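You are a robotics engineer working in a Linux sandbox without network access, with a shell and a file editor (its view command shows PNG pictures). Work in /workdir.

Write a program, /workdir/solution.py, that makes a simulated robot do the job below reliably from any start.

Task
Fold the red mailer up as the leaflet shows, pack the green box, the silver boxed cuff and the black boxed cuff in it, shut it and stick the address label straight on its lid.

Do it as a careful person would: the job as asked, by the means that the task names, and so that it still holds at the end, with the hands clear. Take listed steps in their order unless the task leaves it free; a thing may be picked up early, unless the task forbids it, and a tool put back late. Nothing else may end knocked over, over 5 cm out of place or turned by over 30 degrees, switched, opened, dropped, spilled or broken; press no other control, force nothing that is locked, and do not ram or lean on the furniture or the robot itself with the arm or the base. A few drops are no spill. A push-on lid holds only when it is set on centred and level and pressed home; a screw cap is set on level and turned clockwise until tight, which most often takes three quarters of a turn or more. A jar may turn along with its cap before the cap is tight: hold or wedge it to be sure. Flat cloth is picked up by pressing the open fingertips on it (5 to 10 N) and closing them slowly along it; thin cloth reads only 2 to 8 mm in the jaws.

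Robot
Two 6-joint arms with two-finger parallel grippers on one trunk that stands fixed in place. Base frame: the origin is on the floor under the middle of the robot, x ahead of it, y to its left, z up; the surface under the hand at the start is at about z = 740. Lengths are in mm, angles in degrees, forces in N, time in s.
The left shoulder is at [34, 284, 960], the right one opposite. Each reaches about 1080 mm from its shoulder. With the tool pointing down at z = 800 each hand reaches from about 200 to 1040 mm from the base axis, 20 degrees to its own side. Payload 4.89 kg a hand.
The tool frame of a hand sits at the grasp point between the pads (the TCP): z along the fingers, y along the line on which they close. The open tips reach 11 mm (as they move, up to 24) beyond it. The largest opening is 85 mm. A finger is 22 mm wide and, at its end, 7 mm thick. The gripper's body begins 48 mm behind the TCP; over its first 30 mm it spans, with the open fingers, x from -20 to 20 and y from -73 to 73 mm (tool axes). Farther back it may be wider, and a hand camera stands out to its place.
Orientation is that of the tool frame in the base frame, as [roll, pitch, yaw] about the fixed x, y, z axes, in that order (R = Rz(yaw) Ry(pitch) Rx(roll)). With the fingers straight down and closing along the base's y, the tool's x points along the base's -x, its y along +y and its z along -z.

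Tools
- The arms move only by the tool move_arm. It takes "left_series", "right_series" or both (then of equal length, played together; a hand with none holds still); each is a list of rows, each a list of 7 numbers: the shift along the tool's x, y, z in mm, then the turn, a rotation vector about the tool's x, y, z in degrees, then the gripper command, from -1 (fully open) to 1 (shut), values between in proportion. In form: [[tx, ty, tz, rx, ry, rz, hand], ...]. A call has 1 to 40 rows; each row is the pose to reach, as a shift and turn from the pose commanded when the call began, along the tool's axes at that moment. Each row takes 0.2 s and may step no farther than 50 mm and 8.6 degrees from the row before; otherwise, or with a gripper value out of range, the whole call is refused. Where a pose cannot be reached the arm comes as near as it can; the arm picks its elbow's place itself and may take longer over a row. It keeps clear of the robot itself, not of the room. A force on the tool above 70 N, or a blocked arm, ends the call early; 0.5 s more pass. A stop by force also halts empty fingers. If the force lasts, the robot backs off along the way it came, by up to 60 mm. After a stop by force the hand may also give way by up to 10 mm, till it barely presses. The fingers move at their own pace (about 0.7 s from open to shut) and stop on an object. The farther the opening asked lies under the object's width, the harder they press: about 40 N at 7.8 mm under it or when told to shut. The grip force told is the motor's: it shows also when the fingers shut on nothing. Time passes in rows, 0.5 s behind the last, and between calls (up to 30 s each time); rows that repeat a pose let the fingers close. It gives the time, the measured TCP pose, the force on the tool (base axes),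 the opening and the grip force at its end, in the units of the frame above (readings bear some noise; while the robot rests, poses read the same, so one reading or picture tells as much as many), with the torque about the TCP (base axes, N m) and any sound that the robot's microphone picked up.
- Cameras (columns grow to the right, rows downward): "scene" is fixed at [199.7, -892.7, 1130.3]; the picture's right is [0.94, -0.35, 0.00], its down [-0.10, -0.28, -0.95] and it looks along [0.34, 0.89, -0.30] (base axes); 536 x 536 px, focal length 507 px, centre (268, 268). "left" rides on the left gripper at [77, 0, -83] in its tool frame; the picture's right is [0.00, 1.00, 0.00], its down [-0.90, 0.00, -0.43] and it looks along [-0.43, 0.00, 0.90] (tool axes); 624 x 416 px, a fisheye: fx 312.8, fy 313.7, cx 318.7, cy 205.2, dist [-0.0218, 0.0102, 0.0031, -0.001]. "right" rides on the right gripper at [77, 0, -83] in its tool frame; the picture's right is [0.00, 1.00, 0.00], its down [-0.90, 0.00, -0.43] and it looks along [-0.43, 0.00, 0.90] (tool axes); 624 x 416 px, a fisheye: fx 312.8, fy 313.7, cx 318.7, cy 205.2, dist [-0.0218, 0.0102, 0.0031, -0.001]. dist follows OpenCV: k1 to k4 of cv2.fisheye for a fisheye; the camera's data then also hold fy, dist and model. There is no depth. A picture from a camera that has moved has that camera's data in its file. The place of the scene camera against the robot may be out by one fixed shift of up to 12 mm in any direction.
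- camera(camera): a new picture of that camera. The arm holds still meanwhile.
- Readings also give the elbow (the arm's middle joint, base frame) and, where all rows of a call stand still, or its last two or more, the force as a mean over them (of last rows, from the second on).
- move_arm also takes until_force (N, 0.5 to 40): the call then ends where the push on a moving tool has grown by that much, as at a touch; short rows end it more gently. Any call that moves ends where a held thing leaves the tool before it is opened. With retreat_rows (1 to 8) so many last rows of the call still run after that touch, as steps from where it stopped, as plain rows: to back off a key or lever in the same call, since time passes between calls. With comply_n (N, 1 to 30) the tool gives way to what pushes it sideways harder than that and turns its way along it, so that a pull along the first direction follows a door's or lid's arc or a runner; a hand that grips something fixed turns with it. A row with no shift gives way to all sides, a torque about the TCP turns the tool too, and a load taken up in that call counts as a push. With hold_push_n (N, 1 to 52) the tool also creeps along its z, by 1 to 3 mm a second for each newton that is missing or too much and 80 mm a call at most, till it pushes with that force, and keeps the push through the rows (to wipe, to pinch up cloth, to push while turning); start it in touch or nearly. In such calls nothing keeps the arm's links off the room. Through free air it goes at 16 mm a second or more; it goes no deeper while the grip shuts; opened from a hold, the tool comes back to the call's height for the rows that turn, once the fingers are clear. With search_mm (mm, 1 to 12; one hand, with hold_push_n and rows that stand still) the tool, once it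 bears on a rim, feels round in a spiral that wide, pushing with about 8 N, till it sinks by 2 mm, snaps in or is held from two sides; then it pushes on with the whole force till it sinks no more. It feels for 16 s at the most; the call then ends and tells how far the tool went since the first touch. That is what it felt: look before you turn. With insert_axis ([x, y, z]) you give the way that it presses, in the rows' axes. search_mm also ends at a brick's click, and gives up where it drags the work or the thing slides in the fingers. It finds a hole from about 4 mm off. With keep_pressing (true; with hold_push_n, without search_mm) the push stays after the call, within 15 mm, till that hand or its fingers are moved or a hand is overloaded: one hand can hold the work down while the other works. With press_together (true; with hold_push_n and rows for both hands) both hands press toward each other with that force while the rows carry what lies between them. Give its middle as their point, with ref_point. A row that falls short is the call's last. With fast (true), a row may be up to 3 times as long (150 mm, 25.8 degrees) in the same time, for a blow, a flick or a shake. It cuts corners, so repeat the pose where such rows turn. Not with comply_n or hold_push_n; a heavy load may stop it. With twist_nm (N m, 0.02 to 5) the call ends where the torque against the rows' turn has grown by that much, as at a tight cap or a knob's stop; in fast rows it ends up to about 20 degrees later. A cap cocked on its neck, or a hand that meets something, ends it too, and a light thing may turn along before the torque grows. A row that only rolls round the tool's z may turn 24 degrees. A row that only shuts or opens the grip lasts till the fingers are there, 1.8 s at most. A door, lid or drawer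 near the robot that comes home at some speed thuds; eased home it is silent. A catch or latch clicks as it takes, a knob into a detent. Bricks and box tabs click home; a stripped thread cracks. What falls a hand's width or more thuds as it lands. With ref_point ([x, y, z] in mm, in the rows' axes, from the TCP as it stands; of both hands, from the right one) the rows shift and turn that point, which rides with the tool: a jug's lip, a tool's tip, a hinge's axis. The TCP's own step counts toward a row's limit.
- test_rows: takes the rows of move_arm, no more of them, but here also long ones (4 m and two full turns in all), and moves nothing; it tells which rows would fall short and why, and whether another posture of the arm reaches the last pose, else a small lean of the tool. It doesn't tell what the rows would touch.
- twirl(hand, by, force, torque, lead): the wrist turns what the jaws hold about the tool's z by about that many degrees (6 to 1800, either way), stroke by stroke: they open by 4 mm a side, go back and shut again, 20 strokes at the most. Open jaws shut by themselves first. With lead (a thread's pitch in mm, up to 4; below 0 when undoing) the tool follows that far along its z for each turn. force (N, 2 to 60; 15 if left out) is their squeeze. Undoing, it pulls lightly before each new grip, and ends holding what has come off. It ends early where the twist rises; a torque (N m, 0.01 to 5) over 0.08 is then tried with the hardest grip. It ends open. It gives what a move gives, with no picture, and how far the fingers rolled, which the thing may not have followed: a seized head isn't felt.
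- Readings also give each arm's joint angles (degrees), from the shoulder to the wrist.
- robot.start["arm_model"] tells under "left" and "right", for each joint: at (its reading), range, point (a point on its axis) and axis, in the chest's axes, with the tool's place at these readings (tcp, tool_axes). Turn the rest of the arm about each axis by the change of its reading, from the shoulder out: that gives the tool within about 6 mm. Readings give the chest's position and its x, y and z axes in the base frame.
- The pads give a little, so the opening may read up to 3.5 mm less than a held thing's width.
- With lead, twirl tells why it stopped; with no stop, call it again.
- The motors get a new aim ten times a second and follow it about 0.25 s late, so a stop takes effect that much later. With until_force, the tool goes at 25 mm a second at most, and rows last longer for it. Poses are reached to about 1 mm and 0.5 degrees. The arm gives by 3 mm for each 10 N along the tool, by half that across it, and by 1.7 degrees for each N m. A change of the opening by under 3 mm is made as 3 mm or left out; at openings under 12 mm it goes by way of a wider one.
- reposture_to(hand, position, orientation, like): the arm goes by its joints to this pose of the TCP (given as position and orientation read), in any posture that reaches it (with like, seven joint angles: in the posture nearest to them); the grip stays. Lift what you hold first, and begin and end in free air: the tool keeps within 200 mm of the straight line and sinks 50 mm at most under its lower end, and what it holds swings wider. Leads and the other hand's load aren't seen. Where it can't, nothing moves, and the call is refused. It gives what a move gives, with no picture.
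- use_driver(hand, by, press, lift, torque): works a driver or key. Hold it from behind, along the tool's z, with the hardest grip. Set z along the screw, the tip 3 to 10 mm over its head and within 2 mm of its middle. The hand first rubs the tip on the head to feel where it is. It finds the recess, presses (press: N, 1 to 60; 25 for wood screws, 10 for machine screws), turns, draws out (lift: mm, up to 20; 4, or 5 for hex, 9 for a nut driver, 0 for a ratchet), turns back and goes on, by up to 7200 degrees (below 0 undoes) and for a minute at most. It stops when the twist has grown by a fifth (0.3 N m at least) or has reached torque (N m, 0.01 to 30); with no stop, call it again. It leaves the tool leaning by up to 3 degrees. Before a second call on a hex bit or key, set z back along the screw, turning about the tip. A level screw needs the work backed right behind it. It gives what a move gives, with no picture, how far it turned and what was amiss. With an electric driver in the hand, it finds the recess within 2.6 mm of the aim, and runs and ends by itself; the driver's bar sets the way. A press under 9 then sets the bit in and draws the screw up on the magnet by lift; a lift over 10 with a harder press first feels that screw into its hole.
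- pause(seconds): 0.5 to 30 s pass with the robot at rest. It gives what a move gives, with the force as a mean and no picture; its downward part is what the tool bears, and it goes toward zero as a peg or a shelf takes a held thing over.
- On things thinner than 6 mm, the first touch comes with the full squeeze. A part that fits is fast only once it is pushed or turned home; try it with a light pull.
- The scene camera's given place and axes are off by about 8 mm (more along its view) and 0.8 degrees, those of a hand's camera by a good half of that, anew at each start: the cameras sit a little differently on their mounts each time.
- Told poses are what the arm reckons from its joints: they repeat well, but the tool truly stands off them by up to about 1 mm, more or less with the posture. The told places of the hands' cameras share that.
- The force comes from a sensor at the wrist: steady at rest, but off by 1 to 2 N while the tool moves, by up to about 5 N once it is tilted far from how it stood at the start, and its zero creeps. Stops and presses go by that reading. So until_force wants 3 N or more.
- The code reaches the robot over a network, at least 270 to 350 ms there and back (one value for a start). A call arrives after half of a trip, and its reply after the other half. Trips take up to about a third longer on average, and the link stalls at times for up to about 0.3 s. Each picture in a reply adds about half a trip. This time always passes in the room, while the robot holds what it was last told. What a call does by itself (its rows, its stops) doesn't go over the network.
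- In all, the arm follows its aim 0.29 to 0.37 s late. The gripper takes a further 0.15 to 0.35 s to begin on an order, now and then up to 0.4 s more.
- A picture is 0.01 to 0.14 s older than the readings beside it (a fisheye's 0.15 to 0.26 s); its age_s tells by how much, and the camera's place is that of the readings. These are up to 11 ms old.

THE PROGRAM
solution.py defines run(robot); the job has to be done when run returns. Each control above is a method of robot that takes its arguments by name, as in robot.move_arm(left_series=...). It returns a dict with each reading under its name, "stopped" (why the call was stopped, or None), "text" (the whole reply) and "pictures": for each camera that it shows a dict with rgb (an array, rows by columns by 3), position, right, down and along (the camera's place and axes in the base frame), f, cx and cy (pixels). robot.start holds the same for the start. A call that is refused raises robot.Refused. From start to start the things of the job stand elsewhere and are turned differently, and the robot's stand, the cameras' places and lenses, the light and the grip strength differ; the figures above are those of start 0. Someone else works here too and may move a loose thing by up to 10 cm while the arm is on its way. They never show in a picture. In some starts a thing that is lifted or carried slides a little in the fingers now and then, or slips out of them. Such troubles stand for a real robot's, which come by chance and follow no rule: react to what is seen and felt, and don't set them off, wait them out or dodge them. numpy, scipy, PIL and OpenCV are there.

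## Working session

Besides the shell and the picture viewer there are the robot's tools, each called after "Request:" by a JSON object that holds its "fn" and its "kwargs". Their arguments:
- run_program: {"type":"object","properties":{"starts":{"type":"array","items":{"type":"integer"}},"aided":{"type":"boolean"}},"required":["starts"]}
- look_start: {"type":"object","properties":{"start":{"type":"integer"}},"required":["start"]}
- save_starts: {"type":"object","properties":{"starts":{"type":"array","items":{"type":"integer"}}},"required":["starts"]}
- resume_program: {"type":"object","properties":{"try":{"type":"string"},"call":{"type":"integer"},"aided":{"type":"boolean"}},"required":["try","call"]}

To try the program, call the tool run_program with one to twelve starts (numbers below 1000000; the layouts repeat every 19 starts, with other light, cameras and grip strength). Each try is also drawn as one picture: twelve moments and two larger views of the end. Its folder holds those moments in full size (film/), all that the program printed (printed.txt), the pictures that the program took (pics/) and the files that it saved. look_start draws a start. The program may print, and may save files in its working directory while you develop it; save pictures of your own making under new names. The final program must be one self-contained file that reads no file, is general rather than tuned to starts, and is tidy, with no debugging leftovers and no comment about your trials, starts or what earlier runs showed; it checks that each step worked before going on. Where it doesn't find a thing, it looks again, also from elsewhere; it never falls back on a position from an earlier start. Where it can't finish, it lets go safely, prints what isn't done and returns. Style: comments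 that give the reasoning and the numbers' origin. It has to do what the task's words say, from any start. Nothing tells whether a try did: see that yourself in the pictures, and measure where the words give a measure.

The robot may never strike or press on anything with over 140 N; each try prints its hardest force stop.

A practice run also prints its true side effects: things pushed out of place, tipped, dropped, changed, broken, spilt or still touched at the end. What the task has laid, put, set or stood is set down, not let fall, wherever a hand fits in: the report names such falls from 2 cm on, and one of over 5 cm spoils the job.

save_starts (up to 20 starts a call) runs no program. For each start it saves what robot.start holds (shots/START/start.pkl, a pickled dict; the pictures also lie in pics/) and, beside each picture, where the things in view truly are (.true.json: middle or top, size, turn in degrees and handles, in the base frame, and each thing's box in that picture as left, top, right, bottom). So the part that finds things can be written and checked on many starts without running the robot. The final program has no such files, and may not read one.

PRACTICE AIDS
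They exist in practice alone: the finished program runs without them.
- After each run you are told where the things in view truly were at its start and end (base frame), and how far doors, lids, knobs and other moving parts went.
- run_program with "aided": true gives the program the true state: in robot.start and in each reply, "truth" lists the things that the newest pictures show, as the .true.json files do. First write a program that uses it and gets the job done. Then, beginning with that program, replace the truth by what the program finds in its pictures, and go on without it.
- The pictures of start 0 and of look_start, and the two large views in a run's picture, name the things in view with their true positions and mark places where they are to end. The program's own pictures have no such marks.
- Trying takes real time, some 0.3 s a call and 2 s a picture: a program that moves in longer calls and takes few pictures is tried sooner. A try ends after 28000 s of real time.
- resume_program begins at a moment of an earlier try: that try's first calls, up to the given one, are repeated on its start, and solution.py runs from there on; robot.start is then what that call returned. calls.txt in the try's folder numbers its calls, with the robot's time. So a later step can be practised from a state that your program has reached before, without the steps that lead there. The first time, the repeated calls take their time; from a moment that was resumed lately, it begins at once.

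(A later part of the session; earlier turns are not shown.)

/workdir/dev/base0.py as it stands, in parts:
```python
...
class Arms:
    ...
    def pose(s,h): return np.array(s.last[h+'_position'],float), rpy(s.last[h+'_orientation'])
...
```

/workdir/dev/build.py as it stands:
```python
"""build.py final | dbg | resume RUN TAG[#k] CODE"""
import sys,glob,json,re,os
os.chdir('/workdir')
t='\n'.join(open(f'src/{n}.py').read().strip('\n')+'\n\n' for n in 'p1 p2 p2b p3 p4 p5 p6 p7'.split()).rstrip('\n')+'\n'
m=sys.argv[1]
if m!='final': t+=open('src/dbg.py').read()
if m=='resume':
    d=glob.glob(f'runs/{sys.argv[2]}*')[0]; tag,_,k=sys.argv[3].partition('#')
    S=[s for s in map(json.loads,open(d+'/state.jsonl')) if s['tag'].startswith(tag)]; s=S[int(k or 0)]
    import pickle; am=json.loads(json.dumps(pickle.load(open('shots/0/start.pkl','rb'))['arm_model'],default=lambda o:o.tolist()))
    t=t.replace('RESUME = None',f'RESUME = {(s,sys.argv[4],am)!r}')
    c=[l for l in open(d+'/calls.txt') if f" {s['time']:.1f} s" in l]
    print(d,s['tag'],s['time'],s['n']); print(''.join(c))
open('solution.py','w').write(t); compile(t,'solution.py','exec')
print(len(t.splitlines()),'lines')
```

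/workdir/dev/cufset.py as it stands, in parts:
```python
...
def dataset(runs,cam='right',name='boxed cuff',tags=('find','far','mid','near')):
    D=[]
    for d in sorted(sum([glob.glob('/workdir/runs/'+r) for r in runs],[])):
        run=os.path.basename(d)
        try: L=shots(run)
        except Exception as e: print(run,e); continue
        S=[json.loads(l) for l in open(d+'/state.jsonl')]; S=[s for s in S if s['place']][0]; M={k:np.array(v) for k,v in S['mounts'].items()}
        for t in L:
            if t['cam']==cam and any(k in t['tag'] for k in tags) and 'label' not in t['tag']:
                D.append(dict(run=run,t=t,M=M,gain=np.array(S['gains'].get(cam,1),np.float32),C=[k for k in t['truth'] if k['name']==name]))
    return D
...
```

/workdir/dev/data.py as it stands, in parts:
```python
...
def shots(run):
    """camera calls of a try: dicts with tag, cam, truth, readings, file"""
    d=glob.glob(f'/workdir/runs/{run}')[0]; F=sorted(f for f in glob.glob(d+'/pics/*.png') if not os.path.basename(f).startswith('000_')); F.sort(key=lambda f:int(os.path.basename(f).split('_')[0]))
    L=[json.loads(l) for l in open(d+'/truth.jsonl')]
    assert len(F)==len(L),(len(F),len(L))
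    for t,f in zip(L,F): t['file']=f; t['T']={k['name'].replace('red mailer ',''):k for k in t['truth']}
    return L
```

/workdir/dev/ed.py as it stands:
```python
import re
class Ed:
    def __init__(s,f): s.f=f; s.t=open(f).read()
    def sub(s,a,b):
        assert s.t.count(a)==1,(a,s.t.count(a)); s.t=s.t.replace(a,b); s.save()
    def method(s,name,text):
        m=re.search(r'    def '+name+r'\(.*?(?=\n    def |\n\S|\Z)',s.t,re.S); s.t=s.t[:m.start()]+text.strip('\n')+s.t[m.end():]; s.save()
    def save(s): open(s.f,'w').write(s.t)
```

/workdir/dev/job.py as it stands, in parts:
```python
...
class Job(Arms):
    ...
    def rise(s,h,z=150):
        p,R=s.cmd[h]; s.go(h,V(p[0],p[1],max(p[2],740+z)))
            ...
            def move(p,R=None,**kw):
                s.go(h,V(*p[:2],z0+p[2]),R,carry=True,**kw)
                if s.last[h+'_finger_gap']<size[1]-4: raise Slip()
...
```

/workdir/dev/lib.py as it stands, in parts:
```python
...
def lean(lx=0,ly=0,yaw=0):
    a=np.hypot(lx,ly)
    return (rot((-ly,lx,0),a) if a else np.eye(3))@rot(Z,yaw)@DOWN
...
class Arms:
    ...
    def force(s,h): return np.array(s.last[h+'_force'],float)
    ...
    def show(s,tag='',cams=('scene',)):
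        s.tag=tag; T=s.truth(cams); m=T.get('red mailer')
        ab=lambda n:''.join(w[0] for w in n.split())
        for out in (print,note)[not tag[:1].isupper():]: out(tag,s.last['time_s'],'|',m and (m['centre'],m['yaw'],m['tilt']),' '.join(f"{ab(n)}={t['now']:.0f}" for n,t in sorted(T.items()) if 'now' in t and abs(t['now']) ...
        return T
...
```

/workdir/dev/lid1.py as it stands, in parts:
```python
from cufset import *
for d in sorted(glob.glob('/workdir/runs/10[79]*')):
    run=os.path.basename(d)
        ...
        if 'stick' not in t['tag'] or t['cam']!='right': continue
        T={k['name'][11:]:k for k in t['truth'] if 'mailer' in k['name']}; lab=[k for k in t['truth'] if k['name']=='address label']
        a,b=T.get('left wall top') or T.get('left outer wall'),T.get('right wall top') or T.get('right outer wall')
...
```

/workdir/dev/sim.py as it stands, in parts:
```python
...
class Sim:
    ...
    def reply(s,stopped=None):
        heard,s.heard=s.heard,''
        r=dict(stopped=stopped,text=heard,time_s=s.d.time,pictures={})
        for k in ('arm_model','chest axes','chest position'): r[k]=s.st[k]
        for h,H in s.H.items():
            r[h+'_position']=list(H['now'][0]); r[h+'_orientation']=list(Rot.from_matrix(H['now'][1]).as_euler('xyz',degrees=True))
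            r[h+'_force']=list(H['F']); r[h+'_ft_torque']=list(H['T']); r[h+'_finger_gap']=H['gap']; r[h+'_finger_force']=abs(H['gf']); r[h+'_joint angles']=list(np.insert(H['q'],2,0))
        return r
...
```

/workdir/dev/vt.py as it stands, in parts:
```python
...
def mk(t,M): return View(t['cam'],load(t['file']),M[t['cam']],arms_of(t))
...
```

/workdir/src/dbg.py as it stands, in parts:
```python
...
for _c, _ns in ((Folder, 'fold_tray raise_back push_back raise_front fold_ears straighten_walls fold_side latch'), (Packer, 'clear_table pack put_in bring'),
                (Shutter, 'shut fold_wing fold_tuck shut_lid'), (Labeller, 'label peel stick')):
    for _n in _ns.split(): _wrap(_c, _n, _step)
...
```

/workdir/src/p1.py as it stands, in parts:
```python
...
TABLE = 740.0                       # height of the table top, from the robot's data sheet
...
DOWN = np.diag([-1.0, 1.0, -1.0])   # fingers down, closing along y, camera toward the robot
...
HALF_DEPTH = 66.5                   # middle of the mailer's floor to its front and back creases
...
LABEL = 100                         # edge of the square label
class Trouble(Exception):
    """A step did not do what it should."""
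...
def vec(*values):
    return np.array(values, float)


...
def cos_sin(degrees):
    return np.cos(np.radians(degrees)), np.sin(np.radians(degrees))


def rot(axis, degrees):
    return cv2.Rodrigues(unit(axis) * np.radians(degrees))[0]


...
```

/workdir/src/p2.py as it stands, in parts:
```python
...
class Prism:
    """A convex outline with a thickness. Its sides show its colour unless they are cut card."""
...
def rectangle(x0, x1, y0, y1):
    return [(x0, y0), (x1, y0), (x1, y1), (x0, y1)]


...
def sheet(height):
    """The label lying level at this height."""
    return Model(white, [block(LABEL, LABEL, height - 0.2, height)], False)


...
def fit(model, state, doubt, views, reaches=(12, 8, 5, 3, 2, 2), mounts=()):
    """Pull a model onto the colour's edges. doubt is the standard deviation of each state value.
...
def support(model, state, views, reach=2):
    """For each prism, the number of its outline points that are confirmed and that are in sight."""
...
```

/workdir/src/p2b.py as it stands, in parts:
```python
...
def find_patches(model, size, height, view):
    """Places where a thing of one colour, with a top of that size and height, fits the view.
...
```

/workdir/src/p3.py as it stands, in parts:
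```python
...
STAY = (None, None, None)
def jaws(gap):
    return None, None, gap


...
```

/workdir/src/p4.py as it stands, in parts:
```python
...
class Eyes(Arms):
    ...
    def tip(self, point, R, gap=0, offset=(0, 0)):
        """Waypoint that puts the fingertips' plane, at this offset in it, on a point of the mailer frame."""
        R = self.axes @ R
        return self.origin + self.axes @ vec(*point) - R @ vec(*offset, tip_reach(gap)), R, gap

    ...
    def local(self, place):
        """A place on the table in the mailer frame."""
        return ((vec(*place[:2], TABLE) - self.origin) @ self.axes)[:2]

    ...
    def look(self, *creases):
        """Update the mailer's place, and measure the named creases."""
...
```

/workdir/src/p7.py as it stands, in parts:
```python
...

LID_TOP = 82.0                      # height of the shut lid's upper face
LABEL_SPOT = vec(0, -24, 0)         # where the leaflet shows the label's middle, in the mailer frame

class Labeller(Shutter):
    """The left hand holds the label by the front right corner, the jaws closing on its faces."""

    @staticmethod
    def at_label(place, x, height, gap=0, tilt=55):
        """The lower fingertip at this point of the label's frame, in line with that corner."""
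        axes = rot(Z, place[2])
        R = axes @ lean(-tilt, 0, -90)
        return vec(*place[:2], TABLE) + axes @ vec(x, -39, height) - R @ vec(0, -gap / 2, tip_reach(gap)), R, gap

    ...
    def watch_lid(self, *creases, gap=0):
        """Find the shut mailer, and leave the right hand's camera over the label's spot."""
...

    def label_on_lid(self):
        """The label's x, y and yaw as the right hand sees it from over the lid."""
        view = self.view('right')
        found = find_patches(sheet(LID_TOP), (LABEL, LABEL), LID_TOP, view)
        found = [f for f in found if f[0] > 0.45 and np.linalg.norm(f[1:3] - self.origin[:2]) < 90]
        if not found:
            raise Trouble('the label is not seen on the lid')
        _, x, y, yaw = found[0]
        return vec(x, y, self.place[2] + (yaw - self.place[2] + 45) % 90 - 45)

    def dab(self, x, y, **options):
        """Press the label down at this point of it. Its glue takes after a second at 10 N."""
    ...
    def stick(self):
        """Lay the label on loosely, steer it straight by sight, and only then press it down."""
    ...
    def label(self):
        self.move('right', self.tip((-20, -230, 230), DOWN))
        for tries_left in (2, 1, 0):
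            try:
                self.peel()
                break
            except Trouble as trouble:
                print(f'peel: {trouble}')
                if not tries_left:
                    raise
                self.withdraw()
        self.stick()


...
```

View /tmp/a.png

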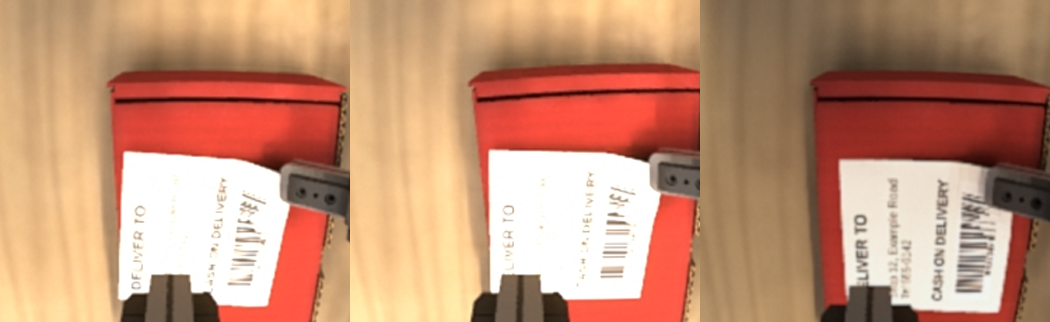

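```bash
cd /workdir && python - <<'E'
import sys; sys.path.insert(0,'dev')
from ed import Ed
e=Ed('src/p7.py')
e.sub('''class Labeller(Shutter):
''','''class BentLabel(Model):
    """The label with its far edge on the lid. Its state is the x, y and yaw that it would have lying
    flat, and then the slopes of its rear two thirds and of its front third."""

    def __init__(self):
        super().__init__(white, [Prism(rectangle(-share * LABEL, 0, -LABEL / 2, LABEL / 2), -0.2, 0, spacing=3.0)
                                 for share in (2 / 3, 1 / 3)], False)

    def places(self, state):
        axes = rot(Z, state[2])
        edge = vec(*state[:2], TABLE + LID_TOP) + axes[:, 0] * LABEL / 2
        rear, front = (axes @ rot(Y, slope) for slope in state[3:])
        return [(rear, edge), (front, edge - rear[:, 0] * LABEL * 2 / 3)]


class Labeller(Shutter):
''')
E
cd dev && cat > lid2.py <<'E'
from cufset import *
t=open('/workdir/src/p7.py').read(); exec(t[t.index('LID_TOP = '):t.index('class Labeller')])
for d in sorted(glob.glob('/workdir/runs/10[79]*')):
    run=os.path.basename(d); L=shots(run); S=[json.loads(l) for l in open(d+'/state.jsonl')][-1]; M={k:np.array(v) for k,v in S['mounts'].items()}; o=[]
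    T=[t for t in L if 'label_on_lid' in t['tag']]
    for i,t in enumerate(T):
        if 0<i<len(T)-2: continue
        v=mk(t,M); v.rgb=v.rgb*np.array(S['gains']['right'],np.float32); k=[k for k in t['truth'] if k['name']=='address label'][0]
        F=[f for f in find_patches(sheet(LID_TOP),(LABEL,LABEL),LID_TOP,v) if np.hypot(f[1]-505,f[2]+80)<90]; sh,x,y,yaw=F[0]; yaw=(yaw+45)%90-45
        m=BentLabel(); last=i==len(T)-1
        s=fit(m,(x,y,yaw,0 if last else 8,0 if last else 35),vec(6,6,3,6,8),[v],(8,5,3,2,2)); c,n=support(m,s,[v],3)
        o.append(f"{sh:.2f} {x:.0f},{y:.0f},{yaw:.1f} > {c.sum()/n.sum():.2f} {s[0]:.0f},{s[1]:.0f},{s[2]:.1f},{s[3]:.0f},{s[4]:.0f} T{k['centre'][0]:.0f},{k['centre'][1]:.0f},{k['yaw']+90:.0f}")
    print(run[9:],' | '.join(o))
E
python lid2.py
```

```text
61 0.82 508,-97,2.6 > 0.80 508,-98,3.1,3,31 T509,-97,3 | 0.84 504,-100,3.1 > 0.84 504,-101,3.5,3,31 T504,-100,4 | 0.96 504,-101,4.0 > 1.00 504,-101,3.8,-1,-1 T505,-101,3
65 0.70 513,-92,-1.4 > 0.85 513,-94,-0.5,4,30 T513,-94,0 | 0.62 507,-99,0.3 > 0.81 506,-100,1.0,5,29 T506,-100,1 | 0.96 507,-100,1.4 > 1.00 506,-100,1.3,-0,-2 T506,-100,1
75 0.51 500,-98,1.0 > 0.74 500,-100,1.7,8,30 T502,-99,2 | 0.51 503,-101,1.4 > 0.79 503,-103,1.8,8,29 T505,-102,2 | 0.96 503,-104,2.2 > 1.00 502,-103,1.9,-1,-2 T504,-102,2
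78 0.65 508,-101,-4.0 > 0.81 508,-102,-3.1,4,30 T510,-103,-3 | 0.67 503,-102,-0.8 > 0.82 503,-103,0.6,4,29 T504,-103,1 | 0.96 504,-104,1.1 > 1.00 503,-104,0.8,-1,-2 T504,-104,1
79 0.67 513,-97,-0.5 > 0.84 513,-98,0.4,5,27 T513,-98,1 | 0.70 510,-98,0.5 > 0.80 510,-99,1.9,4,28 T510,-100,2 | 0.96 511,-100,2.3 > 1.00 511,-100,2.0,-1,-1 T510,-100,2
82 0.69 514,-98,-4.4 > 0.80 514,-99,-3.7,2,31 T514,-99,-3 | 0.76 507,-100,0.9 > 0.83 507,-100,1.4,2,30 T506,-100,2 | 0.96 508,-102,1.8 > 1.00 507,-101,1.1,-2,-2 T506,-101,1
85 0.59 511,-98,-1.5 > 0.78 511,-100,0.5,6,26 T511,-99,1 | 0.58 511,-101,1.2 > 0.81 511,-102,2.6,6,24 T511,-102,3 | 0.96 511,-103,2.8 > 1.00 511,-103,2.3,-1,-1 T510,-102,2
86 0.79 515,-94,-3.3 > 0.75 515,-95,-2.2,3,32 T516,-94,-2 | 0.82 507,-98,0.4 > 0.81 508,-99,1.1,2,29 T508,-98,1 | 0.96 508,-100,1.3 > 1.00 508,-100,1.1,-1,-1 T508,-98,1
87 
89 0.86 515,-95,-3.7 > 0.85 515,-96,-3.6,1,34 T517,-96,-4 | 0.87 503,-100,0.6 > 0.87 503,-100,0.6,1,34 T504,-101,1 | 0.96 504,-101,1.1 > 1.00 504,-101,0.8,-1,-2 T505,-101,1
91 0.67 515,-100,-3.4 > 0.83 515,-101,-2.7,4,30 T516,-102,-2 | 0.66 513,-100,0.7 > 0.83 513,-101,1.5,4,27 T513,-102,2 | 0.96 513,-102,1.9 > 1.00 512,-101,1.5,-1,-2 T513,-102,1
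93 0.62 513,-98,-0.5 > 0.84 513,-99,-0.2,5,26 T514,-100,0 | 0.59 511,-100,1.1 > 0.84 511,-101,1.6,5,26 T512,-101,2 | 0.96 511,-101,1.7 > 1.00 511,-101,1.5,-0,-2 T512,-101,1
102 0.60 511,-97,0.9 > 0.85 511,-99,1.5,6,29 T511,-99,2 | 0.58 510,-101,0.7 > 0.82 510,-102,1.5,6,29 T510,-102,2 | 0.96 510,-103,2.1 > 1.00 509,-103,1.6,-1,-2 T509,-102,1
103 0.77 525,-97,-5.1 > 0.75 525,-97,-5.4,0,32 T526,-96,-5 | 0.76 509,-100,0.3 > 0.75 509,-100,-0.1,-0,33 T509,-100,0 | 0.96 510,-101,0.0 > 1.00 510,-102,0.2,1,-1 T510,-99,0
107 
108 0.65 504,-94,0.6 > 0.80 504,-96,1.8,5,28 T505,-95,2 | 0.62 502,-99,0.9 > 0.85 502,-100,1.8,5,28 T503,-100,2 | 0.96 503,-100,2.3 > 1.00 502,-100,2.0,-1,-1 T503,-100,2
110 0.55 505,-97,-0.2 > 0.71 505,-99,2.2,6,28 T506,-97,3 | 0.56 504,-100,1.6 > 0.70 504,-102,3.6,6,28 T505,-100,4 | 0.96 504,-102,4.1 > 1.00 503,-102,3.7,-1,-1 T504,-101,4
111 
```

```bash
cd /workdir && for d in runs/10[79]*; do if grep -q "== stick" $d/log.txt; then echo "$d slantsteps=$(sed -n '/== peel/,/== stick/p' $d/log.txt | grep -c 'test label/peel/reaches') $(grep -A1 'watch_lid r' $d/log.txt | grep LOOK | head -1 | grep -o 'place=\[[^]]*\]') $(grep label_on_lid $d/log.txt | head -1 | grep -o 'lid \[[^]]*\]') gaps $(sed -n '/== peel/,/== stick/p' $d/log.txt | grep -o 'gap=[0-9.]*' | tail -5 | cut -c5- | tr '\n' ' ') $(grep find_label $d/log.txt | grep LABEL | tail -1 | sed 's/.*find_label//; s/address label//')"; fi; done | cut -c6-200
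```

```text
107_start61 slantsteps=0 place=[502.  -75.9   3.2] lid [508.2 -97.1   2.6] gaps 0.4 0.4 0.4 0.4 0.4   [649.  400.2 -18. ] true [('', [649.0, 400.0, 815.0], -108.0)]
107_start65 slantsteps=2 place=[505.5 -74.    0.4] lid [512.6 -92.5  -1.4] gaps 0.4 0.4 0.4 0.4 0.4   [583.4 358.6 -13. ] true [('', [583.0, 359.0, 815.0], -103.0)]
107_start75 slantsteps=0 place=[502.4 -77.6   0.9] lid [500.2 -98.2   1. ] gaps 0.3 0.3 0.3 0.3 0.3   [546.4 310.2   2.5] true [('', [548.0, 310.0, 815.0], -88.0)]
107_start78 slantsteps=0 place=[503.6 -77.9  -0.3] lid [ 508.2 -100.8   -3.9] gaps 0.4 0.4 0.4 0.4 0.4   [571.9 269.2  -0.8] true [('', [572.0, 269.0, 815.0], -91.0)]
107_start79 slantsteps=0 place=[509.6 -74.5   1.1] lid [513.1 -96.5  -0.6] gaps 0.4 0.4 0.4 0.4 0.4   [728.3 339.7   3.7] true [('', [727.0, 339.0, 815.0], -86.0)]
107_start82 slantsteps=0 place=[506.4 -75.5   0.7] lid [513.6 -98.   -4.4] gaps 0.4 0.4 0.4 0.4 0.4   [563.8 356.7   8.4] true [('', [562.0, 357.0, 815.0], -81.0)]
107_start85 slantsteps=0 place=[510.3 -76.2   0.7] lid [511.4 -97.7  -1.8] gaps 0.3 0.3 0.3 0.3 0.3   [547.9 260.3  17.6] true [('', [547.0, 260.0, 815.0], -72.0)]
107_start86 slantsteps=1 place=[506.6 -74.6   0.5] lid [514.6 -93.6  -3.2] gaps 0.4 0.4 0.4 0.4 0.4   [588.5 345.3  -7. ] true [('', [588.0, 347.0, 815.0], -97.0)]
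107_start89 slantsteps=0 place=[502.2 -75.8   0.8] lid [515.1 -95.3  -3.8] gaps 0.4 0.4 0.4 0.4 0.4   [639.9 375.6 -18.9] true [('', [641.0, 377.0, 815.0], -109.0)]
107_start91 slantsteps=0 place=[512.2 -75.5   0.5] lid [515.3 -99.6  -3.6] gaps 0.4 0.4 0.4 0.4 0.4   [648.6 277.2  21.4] true [('', [648.0, 276.0, 815.0], -69.0)]
107_start93 slantsteps=0 place=[510.  -75.7   1.4] lid [512.8 -98.3  -0.6] gaps 0.5 0.5 0.5 0.5 0.5   [662.1 390.9   9.9] true [('', [663.0, 391.0, 815.0], -80.0)]
109_start102 slantsteps=0 place=[509.2 -77.2   0.9] lid [510.7 -97.4   0.9] gaps 0.4 0.4 0.4 0.4 0.4   [608.7 394.3  21.3] true [('', [608.0, 394.0, 815.0], -69.0)]
109_start103 slantsteps=2 place=[509.7 -76.4   0.1] lid [524.5 -97.4  -5.1] gaps 0.3 0.3 0.7 0.3 0.3   [583.7 357.7 -13.1] true [('', [583.0, 359.0, 815.0], -103.0)]
109_start108 slantsteps=0 place=[501.6 -74.9   1. ] lid [504.2 -94.4   0.6] gaps 0.3 0.3 0.3 0.3 0.3   [639.4 376.  -18.9] true [('', [641.0, 377.0, 815.0], -109.0)]
109_start110 slantsteps=0 place=[503.3 -76.3   1.9] lid [505.5 -96.7  -0.2] gaps 0.4 0.4 0.4 0.4 0.4   [648.3 273.6  21.3] true [('', [648.0, 276.0, 815.0], -69.0)]
```

```bash
cd /workdir && python - <<'E'
import sys; sys.path.insert(0,'dev')
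from ed import Ed
e=Ed('src/p7.py')
e.method('label_on_lid','''
    def label_on_lid(self, rear, front):
        """The label's state as the right hand sees it from over the lid, with about these slopes."""
        view, model = self.view('right'), BentLabel()
        for _, x, y, yaw in find_patches(sheet(LID_TOP), (LABEL, LABEL), LID_TOP, view):
            if np.hypot(*self.local((x, y))) < 90:
                yaw = self.place[2] + (yaw - self.place[2] + 45) % 90 - 45
                state = fit(model, (x, y, yaw, rear, front), vec(10, 10, 4, 8, 8), [view])
                confirmed, sight = support(model, state, [view], 3)
                if confirmed.sum() > 0.5 * sight.sum():
                    return state
        raise Trouble('the label is not seen on the lid')
''')
e.method('stick','''
    def lay_label(self):
        """Rest the label's far edge on the lid, steer it straight by sight, and tack that edge down.

        Lying flat it would stick too soon, so it is steered with its rear at a slope.
        """
        def goal():
            return vec(*(self.origin + self.axes @ LABEL_SPOT)[:2], self.place[2])

        def at(x, height, *jaws_and_tilt):
            return self.at_label(place, x, height + lift, *jaws_and_tilt)

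        def laid(slope, gap=0):
            """The far edge on the lid and the rear two thirds at this slope; 15 mm of the front in the jaws."""
            (c, s), (cj, sj) = cos_sin(slope), cos_sin(35)
            return at(LABEL / 2 - 66.7 * c - 15 * cj, LID_TOP - 2.5 + 66.7 * s + 15 * sj, gap)

        self.carrying = 'left', 'label'
        self.watch_lid()
        place, lift = goal(), 3
        self.move('left', at(-60, 200), at(-40, 170), step=30, turn=5)
        self.move('left', *map(laid, (50, 40, 30)), step=5)
        for slope in (20, 12, 7, 7, 7, 7, 7):
            self.move('left', laid(slope), step=3, turn=3)
            self.look()
            seen = self.label_on_lid(slope, 30)
            if slope == 7 and (np.abs(seen[:3] - goal()) < (1.5, 1.5, 0.6)).all():
                break
            # The label may have slid in the jaws: move the hand by as much as the label is off.
            turn = goal()[2] - seen[2]
            place = vec(*(goal()[:2] + rot(Z, turn)[:2, :2] @ (place - seen[:3])[:2]), place[2] + turn)
            lift += 66.7 * np.radians(slope - seen[3])
            self.move('left', laid(slope), step=3, turn=3)
        self.carrying = None
        self.dab(33, 0, keep_pressing=True)
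        self.move('left', laid(3))
        self.move('left', laid(3, 16), STAY)
        self.move('left', at(-62, LID_TOP + 9, 16), at(-100, LID_TOP + 42, 16), step=5)
        self.move('right', (self.pose('right')[0] + 20 * Z, None, None))
        self.move('right', self.tip((33, -175, 150), lean(yaw=90)))
        self.move('left', at(-100, LID_TOP + 100, 16, 50), self.tip((-40, 270, 270), DOWN, 16))

    def press_label(self):
        for x, y in ((0, 0), (33, 33), (33, -33), (0, -33), (0, 33), (-33, 33), (-33, 0), (-33, -33)):
            self.move('right', (self.pose('right')[0] + 14 * Z, None, None))
            self.dab(x, y)
        self.rise('right', 215)
        self.watch_lid('lid', gap=85)
        askew = self.label_on_lid(0, 0)[2] - self.place[2]
        if abs(askew) > 4 or self.angles['lid'] < 86:
            raise Trouble(f'the label is {askew:.0f} degrees askew and the lid at {self.angles["lid"]:.0f} degrees')
''')
e.sub("        self.stick()\n","        self.lay_label()\n        self.press_label()\n")
e=Ed('src/dbg.py'); e.sub("'label peel stick'","'label peel lay_label press_label'")
E
cat > /tmp/c.py <<'E'
job.aim['left']=(*job.aim['left'][:2],0)
job.lay_label(); job.press_label()
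E
python dev/build.py resume 109_start103 'stick' "$(cat /tmp/c.py)"
```

```text
runs/109_start103 stick  1053.7 555
555 1053.7 s move_arm

1858 lines
```

Request:
{"fn": "resume_program", "kwargs": {"try": "109_start103", "call": 555, "aided": true}}

```text
start 103: the program ran to its end; ended at 1186 s after 72 calls; force stops 0; side effects: none; picture: runs/113_start103/film.png
truly, at the start (base frame, mm): red mailer middle [398.0, 69.0, 741.0], turned -110.0 degrees; green box middle [373.0, 382.0, 751.0], turned 106.0 degrees; red mailer inside top [401.0, 67.0, 743.0], turned -110.0 degrees; boxed cuff middle [654.0, -167.0, 774.0], turned -14.0 degrees; boxed cuff middle [561.0, -337.0, 774.0], turned 150.0 degrees; address label middle [583.0, 359.0, 815.0], turned -103.0 degrees; red mailer right lid wing middle [551.0, -127.0, 741.0], turned to 0.0 degrees (shut 90.0, open 0.0); label feeder middle [616.0, 352.0, 777.0], turned -103.0 degrees; red mailer tuck flap middle [690.0, -37.0, 741.0], turned to -0.0 degrees (shut 90.0, open 0.0); red mailer left inner wall middle [478.0, 293.0, 741.0], turned to 0.0 degrees (shut 90.0, open 0.0); red mailer lid middle [596.0, -3.0, 741.0], turned to -0.0 degrees (shut 90.0, open 0.0); red mailer left wall top middle [464.0, 253.0, 741.0], turned to 0.0 degrees (shut 90.0, open 0.0); red mailer left back ear middle [544.0, 165.0, 741.0], turned to 0.0 degrees (shut 90.0, open 0.0); red mailer left outer wall middle [449.0, 213.0, 741.0], turned to -0.0 degrees (shut 90.0, open 0.0); red mailer right back ear middle [448.0, -99.0, 741.0], turned to 0.0 degrees (shut 90.0, open 0.0); red mailer left lid wing middle [640.0, 121.0, 741.0], turned to 0.0 degrees (shut 90.0, open 0.0)
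truly, at the end (base frame, mm): address label middle [511.0, -99.0, 820.0], turned -91.0 degrees; red mailer right wall top middle [511.0, -185.0, 820.0], turned to 93.2 degrees (shut 90.0, open 0.0); red mailer lid middle [511.0, -75.0, 818.0], turned to 91.5 degrees (shut 90.0, open 0.0); red mailer right lid wing middle [512.0, -177.0, 788.0], turned to 89.3 degrees (shut 90.0, open 0.0); red mailer right inner wall middle [511.0, -181.0, 781.0], turned to 86.3 degrees (shut 90.0, open 0.0); red mailer right outer wall middle [511.0, -189.0, 781.0], turned to 89.7 degrees (shut 90.0, open 0.0); red mailer back wall middle [576.0, -75.0, 781.0], turned to 90.6 degrees (shut 90.0, open 0.0); red mailer tuck flap middle [447.0, -75.0, 780.0], turned to 88.2 degrees (shut 90.0, open 0.0); red mailer front wall middle [443.0, -75.0, 781.0], turned to 89.4 degrees (shut 90.0, open 0.0); red mailer left wall top middle [510.0, 35.0, 820.0], turned to 92.8 degrees (shut 90.0, open 0.0); red mailer left lid wing middle [512.0, 27.0, 788.0], turned to 89.3 degrees (shut 90.0, open 0.0); red mailer left inner wall middle [510.0, 31.0, 781.0], turned to 86.6 degrees (shut 90.0, open 0.0); red mailer left outer wall middle [510.0, 39.0, 781.0], turned to 89.7 degrees (shut 90.0, open 0.0); label feeder middle [616.0, 352.0, 777.0], turned -103.0 degrees; mailer leaflet middle [885.0, 118.0, 873.0], turned -96.0 degrees
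truly, parts that move: red mailer right lid wing turns from 90 (shut) to 0 (open) degrees: 0 at the start, -18.9 to 168.5 on the way, 89.3 at the end; red mailer tuck flap turns from 90 (shut) to 0 (open) degrees: -0 at the start, -0 to 115.3 on the way, 88.2 at the end; red mailer left inner wall turns from 90 (shut) to 0 (open) degrees: 0 at the start, 0 to 108.2 on the way, 86.6 at the end; red mailer lid turns from 90 (shut) to 0 (open) degrees: -0 at the start, -59.7 to 91.5 on the way, 91.5 at the end; red mailer left wall top turns from 90 (shut) to 0 (open) degrees: 0 at the start, 0 to 99.1 on the way, 92.8 at the end; red mailer left back ear turns from 90 (shut) to 0 (open) degrees: 0 at the start, -38.5 to 164.2 on the way, 89.6 at the end; red mailer left outer wall turns from 90 (shut) to 0 (open) degrees: -0 at the start, -0 to 90.3 on the way, 89.7 at the end; red mailer right back ear turns from 90 (shut) to 0 (open) degrees: 0 at the start, -77.7 to 157.7 on the way, 89.6 at the end
end 1184.7 calls 72
```

```bash
cd /workdir && ls runs | tail -4 && sed -n '1,/== press_label/p' runs/113_start103/log.txt | sed 's/| true.*//; s/lay_label//' | cut -c1-150 | head -34; grep LABEL runs/113_start103/log.txt | tail -1
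```

```text
109_start108
109_start110
109_start111
113_start103
==   t=1053.7 call=0
  t=1057.2 /watch_lid r n=12 p=[ 544.4 -140.9  979.4] F=[0.3 1.7 2. ] gap=0.0    
LOOK t=1057.2 place=[509.7 -76.3   0. ] err=[-0.3 -1.3  0. ] tilt=0 agree=0.71 seen:  
  t=1062.0 /watch_lid r n=1 p=[ 543.2 -140.3  979.2] F=[0.9 1.2 1.8] gap=0.0    
  t=1066.9  l n=19 p=[ 452.8 -139.5  926.5] F=[-1.8 -0.2  1.7] gap=0.3    
  t=1071.0  l n=15 p=[ 469.5 -139.9  877.5] F=[-2.4  0.4  2.2] gap=0.3    
  t=1072.8  l n=4 p=[ 464.5 -138.9  867.2] F=[-1.9 -0.1  2.3] gap=0.3    
LOOK t=1072.8 place=[510.5 -76.6   0. ] err=[ 0.5 -1.6  0. ] tilt=0 agree=0.66 seen:  
LABEL t=1072.8 label_on_lid [527.6 -98.1  -5.8   9.6  24.7] true [('address label', [530.0, -97.0, 839.0], -95.0)]
  t=1079.3  l n=7 p=[ 452.4 -148.6  879.6] F=[-1.2  1.1  1.4] gap=0.3    
  t=1081.1  l n=4 p=[ 449.4 -148.9  871.1] F=[-1.5  0.   2.5] gap=0.3    
LOOK t=1081.1 place=[510.3 -76.5   0. ] err=[ 0.3 -1.5  0. ] tilt=0 agree=0.79 seen:  
LABEL t=1081.1 label_on_lid [ 506.5 -102.     0.5   12.4   18.2] true [('address label', [508.0, -101.0, 841.0], -89.0)]
  t=1085.6  l n=2 p=[ 453.4 -146.1  870. ] F=[-2.2 -0.3  1.9] gap=0.3    
  t=1087.0  l n=2 p=[ 451.9 -146.3  863.5] F=[-1.8  0.7  2.2] gap=0.3    
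LOOK t=1087.0 place=[510.5 -76.5   0.1] err=[ 0.5 -1.5  0.1] tilt=0 agree=0.79 seen:  
LABEL t=1087.0 label_on_lid [511.2 -99.9  -0.2   7.3  19.1] true [('address label', [512.0, -99.0, 838.0], -90.0)]
  t=1092.1 /dab r n=5 p=[ 544.  -100.5  854.3] F=[0.6 1.3 1.9] gap=0.0    
  t=1094.4 /dab r n=10 p=[ 544.3 -100.7  845.2] F=[0.2 1.2 2.4] gap=0.0 {'until_force': 3} stopped in row 7 (right hand): the force on the tool change
  t=1097.1 /dab/press r n=8 p=[ 544.3 -100.7  844.9] F=[-1.4  0.5  9. ] gap=0.0 {'hold_push_n': 10, 'keep_pressing': True}   
  t=1098.2  l n=1 p=[ 451.3 -146.3  859.3] F=[-2.9  0.3  2.2] gap=0.3    
  t=1100.3  l n=2 p=[ 456.1 -146.1  865.6] F=[-2.8  0.5  1.2] gap=16.1    
  t=1104.8  l n=18 p=[ 385.2 -152.1  898. ] F=[-1.7  0.2  1.4] gap=16.1    
  t=1106.0  r n=1 p=[ 544.1 -100.9  864.9] F=[0.2 0.9 1.8] gap=0.0    
  t=1108.0  r n=4 p=[ 542.4 -251.6  914.2] F=[0.1 1.2 1.2] gap=0.0    
  t=1112.1  l n=15 p=[ 470.4  193.2 1034.3] F=[ 0.1  0.6 -0.5] gap=16.1    
== press_label  t=1112.1 call=33
LABEL t=1184.7 label_on_lid [ 511.  -100.8   -0.9    0.3   -1. ] true [('address label', [511.0, -99.0, 820.0], -91.0)]
```

```bash
cd /workdir && for r in 109_start102 109_start108; do grep -B3 -A1 "raise_front.*stopped in row 37" runs/$r/log.txt | head -5 | cut -c1-170; done; echo; sed -n '/== raise_front/,/== fold_ears/p' runs/109_start110/log.txt | tail -9 | head -5 | cut -c1-150;  echo; grep -B6 -A1 "fold_side.*stopped in row 7" runs/109_start110/log.txt | head -8 | cut -c1-170; grep -n "== raise_front\|== fold_side\|== latch" runs/109_start108/log.txt runs/109_start110/log.txt; awk '$2>=298 && $2<=330' runs/109_start108/calls.txt | tr '\n' ';' | cut -c1-600
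```

```text
  t=284.8 fold_tray/raise_front l n=31 p=[414.1 -21.2 788.2] F=[ 0.5  5.6 -0.7] gap=3.2    
  t=287.6 fold_tray/raise_front l n=4 p=[392.2  31.6 827.8] F=[-2.7  1.9  0.4] gap=50.1    
  t=295.2 fold_tray/raise_front l n=33 p=[ 391.3 -110.9  812.3] F=[-3.   1.9 -2. ] gap=0.0    
  t=303.3 fold_tray/raise_front l n=40 p=[ 444.6 -107.9  810.2] F=[-3.7  1.5  2. ] gap=0.0  stopped in row 37 (right hand): the force on the tool passed  
!! raise_front(): stopped in row 37 (right hand): the force on the tool passed its limit at 78 N (the readings are from after the stop); the commanded pose is now the mea
  t=256.8 fold_tray/raise_front l n=31 p=[411.2 -18.8 789.5] F=[-1.4  7.   0.1] gap=2.9    
  t=259.1 fold_tray/raise_front l n=4 p=[389.8  33.2 829.1] F=[-1.4  2.5  0.6] gap=50.6    
  t=266.6 fold_tray/raise_front l n=33 p=[ 389.5 -108.7  813.6] F=[-3.6  0.7 -2.3] gap=0.0    
  t=274.8 fold_tray/raise_front l n=40 p=[ 443.4 -106.3  812. ] F=[-3.9  1.3  1.5] gap=0.0  stopped in row 37 (right hand): the force on the tool passed  
!! raise_front(): stopped in row 37 (right hand): the force on the tool passed its limit at 70 N (the readings are from after the stop); the commanded pose is now the mea

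  t=288.3 fold_tray/raise_front l n=20 p=[ 472.7 -105.9  785.9] F=[-4.   0.3 11.1] gap=0.0    
  t=290.8 fold_tray/raise_front/press l n=8 p=[ 474.  -105.7  781.8] F=[-7.8  3.2 34.7] gap=0.0 {'hold_push_n': 35}   
  t=293.4 fold_tray/raise_front l n=8 p=[ 371.6 -109.1  855.7] F=[0.5 0.3 0.8] gap=0.0    
  t=294.9 fold_tray/inspect/hover/rise l n=3 p=[ 371.7 -109.4  940. ] F=[0.7 0.  0.6] gap=0.0    
  t=296.9 fold_tray/inspect/hover/rise r n=5 p=[ 530.8 -219.3  938.3] F=[-0.7  0.3 -1.1] gap=0.0    

  t=598.9 fold_tray/fold_side l n=1 p=[499.8 -63.9 835.8] F=[0.2 2.8 0.2] gap=64.1    
  t=602.0 fold_tray/fold_side l n=8 p=[500.1 -73.4 810.5] F=[ 1.3 -1.1  3.2] gap=38.2    
== latch 1 t=602.0 call=325
  t=605.1 fold_tray/fold_side/latch l n=10 p=[499.6 -60.8 796.3] F=[ 0.  -2.4 -4.6] gap=16.6    
  t=608.0 fold_tray/fold_side/latch l n=7 p=[501.6 -61.6 781.7] F=[-1.9  2.3 20.8] gap=18.0    
  t=609.4 fold_tray/fold_side/latch l n=1 p=[501.2 -58.5 779.5] F=[-3.8  8.9 19.2] gap=9.4    
  t=611.9 fold_tray/fold_side/latch l n=14 p=[501.9 -60.4 773.4] F=[0.8 1.2 4.1] gap=14.0 {'hold_push_n': 45} stopped in row 7 (left hand): the force on the tool passed i
!! latch(1,): stopped in row 7 (left hand): the force on the tool passed its limit at 87 N (the readings are from after the stop); the commanded pose is now the measured 
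runs/109_start108/log.txt:110:== raise_front  t=207.3 call=132
runs/109_start108/log.txt:148:== raise_front  t=287.0 call=174
runs/109_start108/log.txt:233:== fold_side -1 t=508.8 call=275
runs/109_start108/log.txt:263:== latch -1 t=566.5 call=308
runs/109_start108/log.txt:279:== fold_side 1 t=594.7 call=324
runs/109_start108/log.txt:310:== latch 1 t=652.6 call=358
runs/109_start110/log.txt:111:== raise_front  t=211.9 call=133
runs/109_start110/log.txt:207:== fold_side -1 t=456.0 call=243
runs/109_start110/log.txt:238:== latch -1 t=517.3 call=277
runs/109_start110/log.txt:254:== fold_side 1 t=545.0 call=293
runs/109_start110/log.txt:283:== latch 1 t=602.0 call=325
runs/109_start110/log.txt:298:== fold_side 1 t=624.1 call=338
runs/109_start110/log.txt:312:== latch 1 t=658.4 call=355
181 299.5 s move_arm;182 299.9 s camera;183 300.3 s camera;184 300.8 s camera;185 307.2 s move_arm;186 316.2 s move_arm;187 321.1 s move_arm;188 323.7 s move_arm;189 327.1 s move_arm;190 328.6 s move_arm;
```

```bash
cd /workdir && grep " 266.6 s" runs/109_start108/calls.txt; sed -n '110,140p' runs/109_start108/log.txt | grep "LOOK\|press" | tail -2 | cut -c1-200
cat > /tmp/c.py <<'E'
job.place=vec(PLACE)
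job.aim['left']=(*job.aim['left'][:2],0)
def push(wall, radius=62):
    c, s = cos_sin(wall)
    R = lean(-np.interp(wall, (120, 170), (42, 25)), np.interp(wall, (90, 150), (0, 15)), -90)
    return job.tip((-HALF_DEPTH - radius * c - 1.5 * s, 60, 1.5 + radius * s - 1.5 * c), R, 0, (0, 7))
def rep(w):
    r=job.reply; print(w,'L',job.force('left'),'R',job.force('right'),vec(*r['right_position']),vec(*r['left_joint angles']).round(), r['stopped'] and r['stopped'][:40])
rep(70)
job.move('left',*map(push,np.arange(71.5,110,1.5))); rep(109)
try:
    for w in range(112,136,3):
        job.move('left',push(w-1.5),push(w)); rep(w)
        if w in(118,127): show(job,'',('scene','right'),('fw','rfe','lfe'))
except Trouble as e: rep(w); show(job,'',('scene','right'),('fw','rfe','lfe')); print(job.reply['text'][:300])
E
```

```text
165 266.6 s move_arm
  t=242.9 fold_tray/raise_front/hold/press r n=6 p=[ 531.7 -217.9  767.4] F=[-6.6 -1.9 34.1] gap=0.0 {'hold_push_n': 35, 'keep_pressing': True}   
LOOK t=242.9 place=[ 499.7 -169.7   -0.2] err=[-1.3 -0.7 -0.2] tilt=0 agree=0.84 seen:  | true: bw=82 lfe=18 l=-31 rbe=-35
```

```bash
cd /workdir && sed -i 's/PLACE)$/499.7,-169.7,-0.2)/' /tmp/c.py && python dev/build.py resume 109_start108 'raise_front' "$(cat /tmp/c.py)"
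```

```text
runs/109_start108 raise_front  207.3 132
129 207.3 s move_arm

1858 lines
```

Request:
{"fn": "resume_program", "kwargs": {"try": "109_start108", "call": 165, "aided": true}}

```text
start 108: the program ran to its end; ended at 286 s after 13 calls; force stops 0; side effects: po mailer is still touched; po mailer front is still touched; picture: runs/114_start108/film.png
truly, at the start (base frame, mm): red mailer middle [466.0, 92.0, 741.0], turned -99.0 degrees; green box middle [406.0, 416.0, 751.0], turned -115.0 degrees; red mailer inside top [469.0, 92.0, 743.0], turned -99.0 degrees; boxed cuff middle [611.0, -147.0, 774.0], turned -9.0 degrees; boxed cuff middle [808.0, -237.0, 774.0], turned -97.0 degrees; address label middle [641.0, 377.0, 815.0], turned -109.0 degrees; label feeder middle [672.0, 366.0, 777.0], turned -109.0 degrees; red mailer right lid wing middle [652.0, -72.0, 741.0], turned to 0.0 degrees (shut 90.0, open 0.0); red mailer right back ear middle [546.0, -63.0, 741.0], turned to 0.0 degrees (shut 90.0, open 0.0); red mailer right inner wall middle [427.0, -143.0, 741.0], turned to 0.0 degrees (shut 90.0, open 0.0); red mailer right wall top middle [434.0, -101.0, 741.0], turned to 0.0 degrees (shut 90.0, open 0.0); red mailer left inner wall middle [504.0, 327.0, 741.0], turned to 0.0 degrees (shut 90.0, open 0.0); red mailer left back ear middle [591.0, 214.0, 741.0], turned to 0.0 degrees (shut 90.0, open 0.0); red mailer right outer wall middle [441.0, -59.0, 741.0], turned to -0.0 degrees (shut 90.0, open 0.0); red mailer left lid wing middle [695.0, 188.0, 741.0], turned to 0.0 degrees (shut 90.0, open 0.0); red mailer left wall top middle [497.0, 285.0, 741.0], turned to 0.0 degrees (shut 90.0, open 0.0)
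truly, at the end (base frame, mm): red mailer middle [501.0, -170.0, 741.0], turned -90.0 degrees; green box middle [406.0, 416.0, 751.0], turned -115.0 degrees; red mailer inside top [505.0, -170.0, 743.0], turned -90.0 degrees; boxed cuff middle [540.0, -630.0, 774.0], turned 0.0 degrees; boxed cuff middle [690.0, -630.0, 774.0], turned 179.0 degrees; address label middle [641.0, 377.0, 815.0], turned -109.0 degrees; red mailer back wall middle [574.0, -170.0, 781.0], turned to 81.8 degrees (shut 90.0, open 0.0); red mailer front wall middle [461.0, -170.0, 771.0], turned to 130.7 degrees (shut 90.0, open 0.0); red mailer left front ear middle [460.0, -29.0, 770.0], turned to 0.3 degrees (shut 90.0, open 0.0); red mailer right back ear middle [590.0, -304.0, 777.0], turned to -34.9 degrees (shut 90.0, open 0.0); red mailer right outer wall middle [501.0, -323.0, 742.0], turned to 0.0 degrees (shut 90.0, open 0.0); red mailer right front ear middle [460.0, -310.0, 770.0], turned to 0.0 degrees (shut 90.0, open 0.0); red mailer left outer wall middle [502.0, -17.0, 741.0], turned to -0.0 degrees (shut 90.0, open 0.0); red mailer lid middle [620.0, -170.0, 870.0], turned to -30.6 degrees (shut 90.0, open 0.0); red mailer right wall top middle [501.0, -365.0, 742.0], turned to -0.0 degrees (shut 90.0, open 0.0); red mailer left wall top middle [502.0, 26.0, 742.0], turned to 0.2 degrees (shut 90.0, open 0.0)
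truly, parts that move: red mailer right lid wing turns from 90 (shut) to 0 (open) degrees: 0 at the start, -18.9 to 79.6 on the way, -1 at the end; red mailer right back ear turns from 90 (shut) to 0 (open) degrees: 0 at the start, -78.8 to 0 on the way, -34.9 at the end; red mailer right inner wall turns from 90 (shut) to 0 (open) degrees: 0 at the start, 0 to 0 on the way, 0 at the end; red mailer right wall top turns from 90 (shut) to 0 (open) degrees: 0 at the start, 0 to 0 on the way, -0 at the end; red mailer left inner wall turns from 90 (shut) to 0 (open) degrees: 0 at the start, 0 to 0 on the way, 0 at the end; red mailer left back ear turns from 90 (shut) to 0 (open) degrees: 0 at the start, -78.8 to 0 on the way, -34.9 at the end; red mailer right outer wall turns from 90 (shut) to 0 (open) degrees: -0 at the start, -0 to -0 on the way, 0 at the end; red mailer left lid wing turns from 90 (shut) to 0 (open) degrees: 0 at the start, 0 to 0 on the way, 0 at the end
70 L [-3.6  0.7 -2.3] R [-6.7 -1.6 34.1] [ 532.5 -217.7  767.3] [ 58.  38.   0. 114. 177. 124. -40.] None
109 L [-5.1  0.   1.3] R [-6.1 -1.6 33.7] [ 532.6 -217.7  767.3] [ 54.  39.   0. 113. 184. 119. -45.] None
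112 L [-4.8  0.8  1.5] R [-6.4 -2.2 33.6] [ 532.6 -217.7  767.3] [ 53.  39.   0. 114. 186. 118. -46.] None
115 L [-4.4  1.7  2.2] R [-5.9 -2.  34.1] [ 532.6 -217.7  767.3] [ 53.  40.   0. 114. 186. 118. -46.] None
118 L [-5.   1.2  1.6] R [-6.1 -1.5 34.1] [ 532.6 -217.7  767.3] [ 52.  40.   0. 114. 188. 117. -47.] None
 276.8 | ([501.0, -170.0, 741.0], 0.0, 0) fw=114 lfe=3 | F [-5.   1.2  1.6] [-6.1 -1.5 34.1] gap 0.0 0.0
121 L [-4.1 -0.1  2.1] R [-6.  -1.3 33.6] [ 532.7 -217.7  767.3] [ 52.  40.   0. 114. 189. 116. -47.] None
124 L [-4.1  0.3  2. ] R [-5.7 -1.8 33.8] [ 532.7 -217.7  767.3] [ 51.  40.   0. 114. 189. 115. -47.] None
127 L [-3.6  2.9  2.1] R [-6.1 -1.6 33.7] [ 532.7 -217.7  767.3] [ 50.  40.   0. 114. 189. 113. -48.] None
 281.8 | ([501.0, -170.0, 741.0], 0.0, 0) fw=125 lfe=1 | F [-3.6  2.9  2.1] [-6.1 -1.6 33.7] gap 0.0 0.0
130 L [-3.5  0.2  3.5] R [-5.3 -1.5 32.8] [ 532.7 -217.7  767.3] [ 49.  40.   0. 114. 189. 111. -48.] None
133 L [-3.8  1.3  1.7] R [-6.2 -1.9 34.5] [ 532.7 -217.7  767.3] [ 49.  40.   0. 114. 188. 110. -48.] None
end 285.4 calls 13
```

```bash
cd /workdir && python - <<'E'
t=open('/tmp/c.py').read(); t=t[:t.index('rep(70)')]+'''
job.aim['left']=push(70)
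try:
    job.move('left',*map(push,np.arange(71.5,161,1.5)))
except Trouble as e: print(job.reply['text'][:900])
rep(0); show(job,'',('scene','right'),('fw','rfe','lfe'))
'''
open('/tmp/c.py','w').write(t)
E
python dev/build.py resume 109_start108 'raise_front' "$(cat /tmp/c.py)"; sed -n '/t=274.8 fold_tray/,+8p' runs/109_start108/log.txt | cut -c1-150 | tail -7
```

```text
runs/109_start108 raise_front  207.3 132
129 207.3 s move_arm

1858 lines
  t=276.7 fold_tray/withdraw l n=5 p=[403. -98. 857.] F=[-1.5  0.9 -1.4] gap=0.0    
  t=278.8 fold_tray/withdraw/rise l n=6 p=[ 403.2  -98.2 1065.9] F=[-1.1  1.6 -1.1] gap=0.0    
  t=280.8 fold_tray/withdraw r n=5 p=[ 523.5 -225.5  838.8] F=[-0.1 -0.5  0.2] gap=0.0    
  t=282.9 fold_tray/withdraw/rise r n=6 p=[ 523.7 -225.7 1065.1] F=[-0.2 -0.5  0.2] gap=0.0    
  t=287.0 fold_tray/inspect/hover l n=16 p=[479.8   5.5 964.5] F=[ 0.2 -0.1  0.1] gap=0.0    
  t=287.0 fold_tray/inspect/hover r n=16 p=[ 479.1 -344.2  964.8] F=[-0.6 -0.3  0.8] gap=0.0    
LOOK t=287.0 place=[ 510.4 -168.6   -4.4] err=[-1.6 -0.6  0.6] tilt=0 agree=0.91 seen: f=60 | true: rbe=-36 rlw=-1
```

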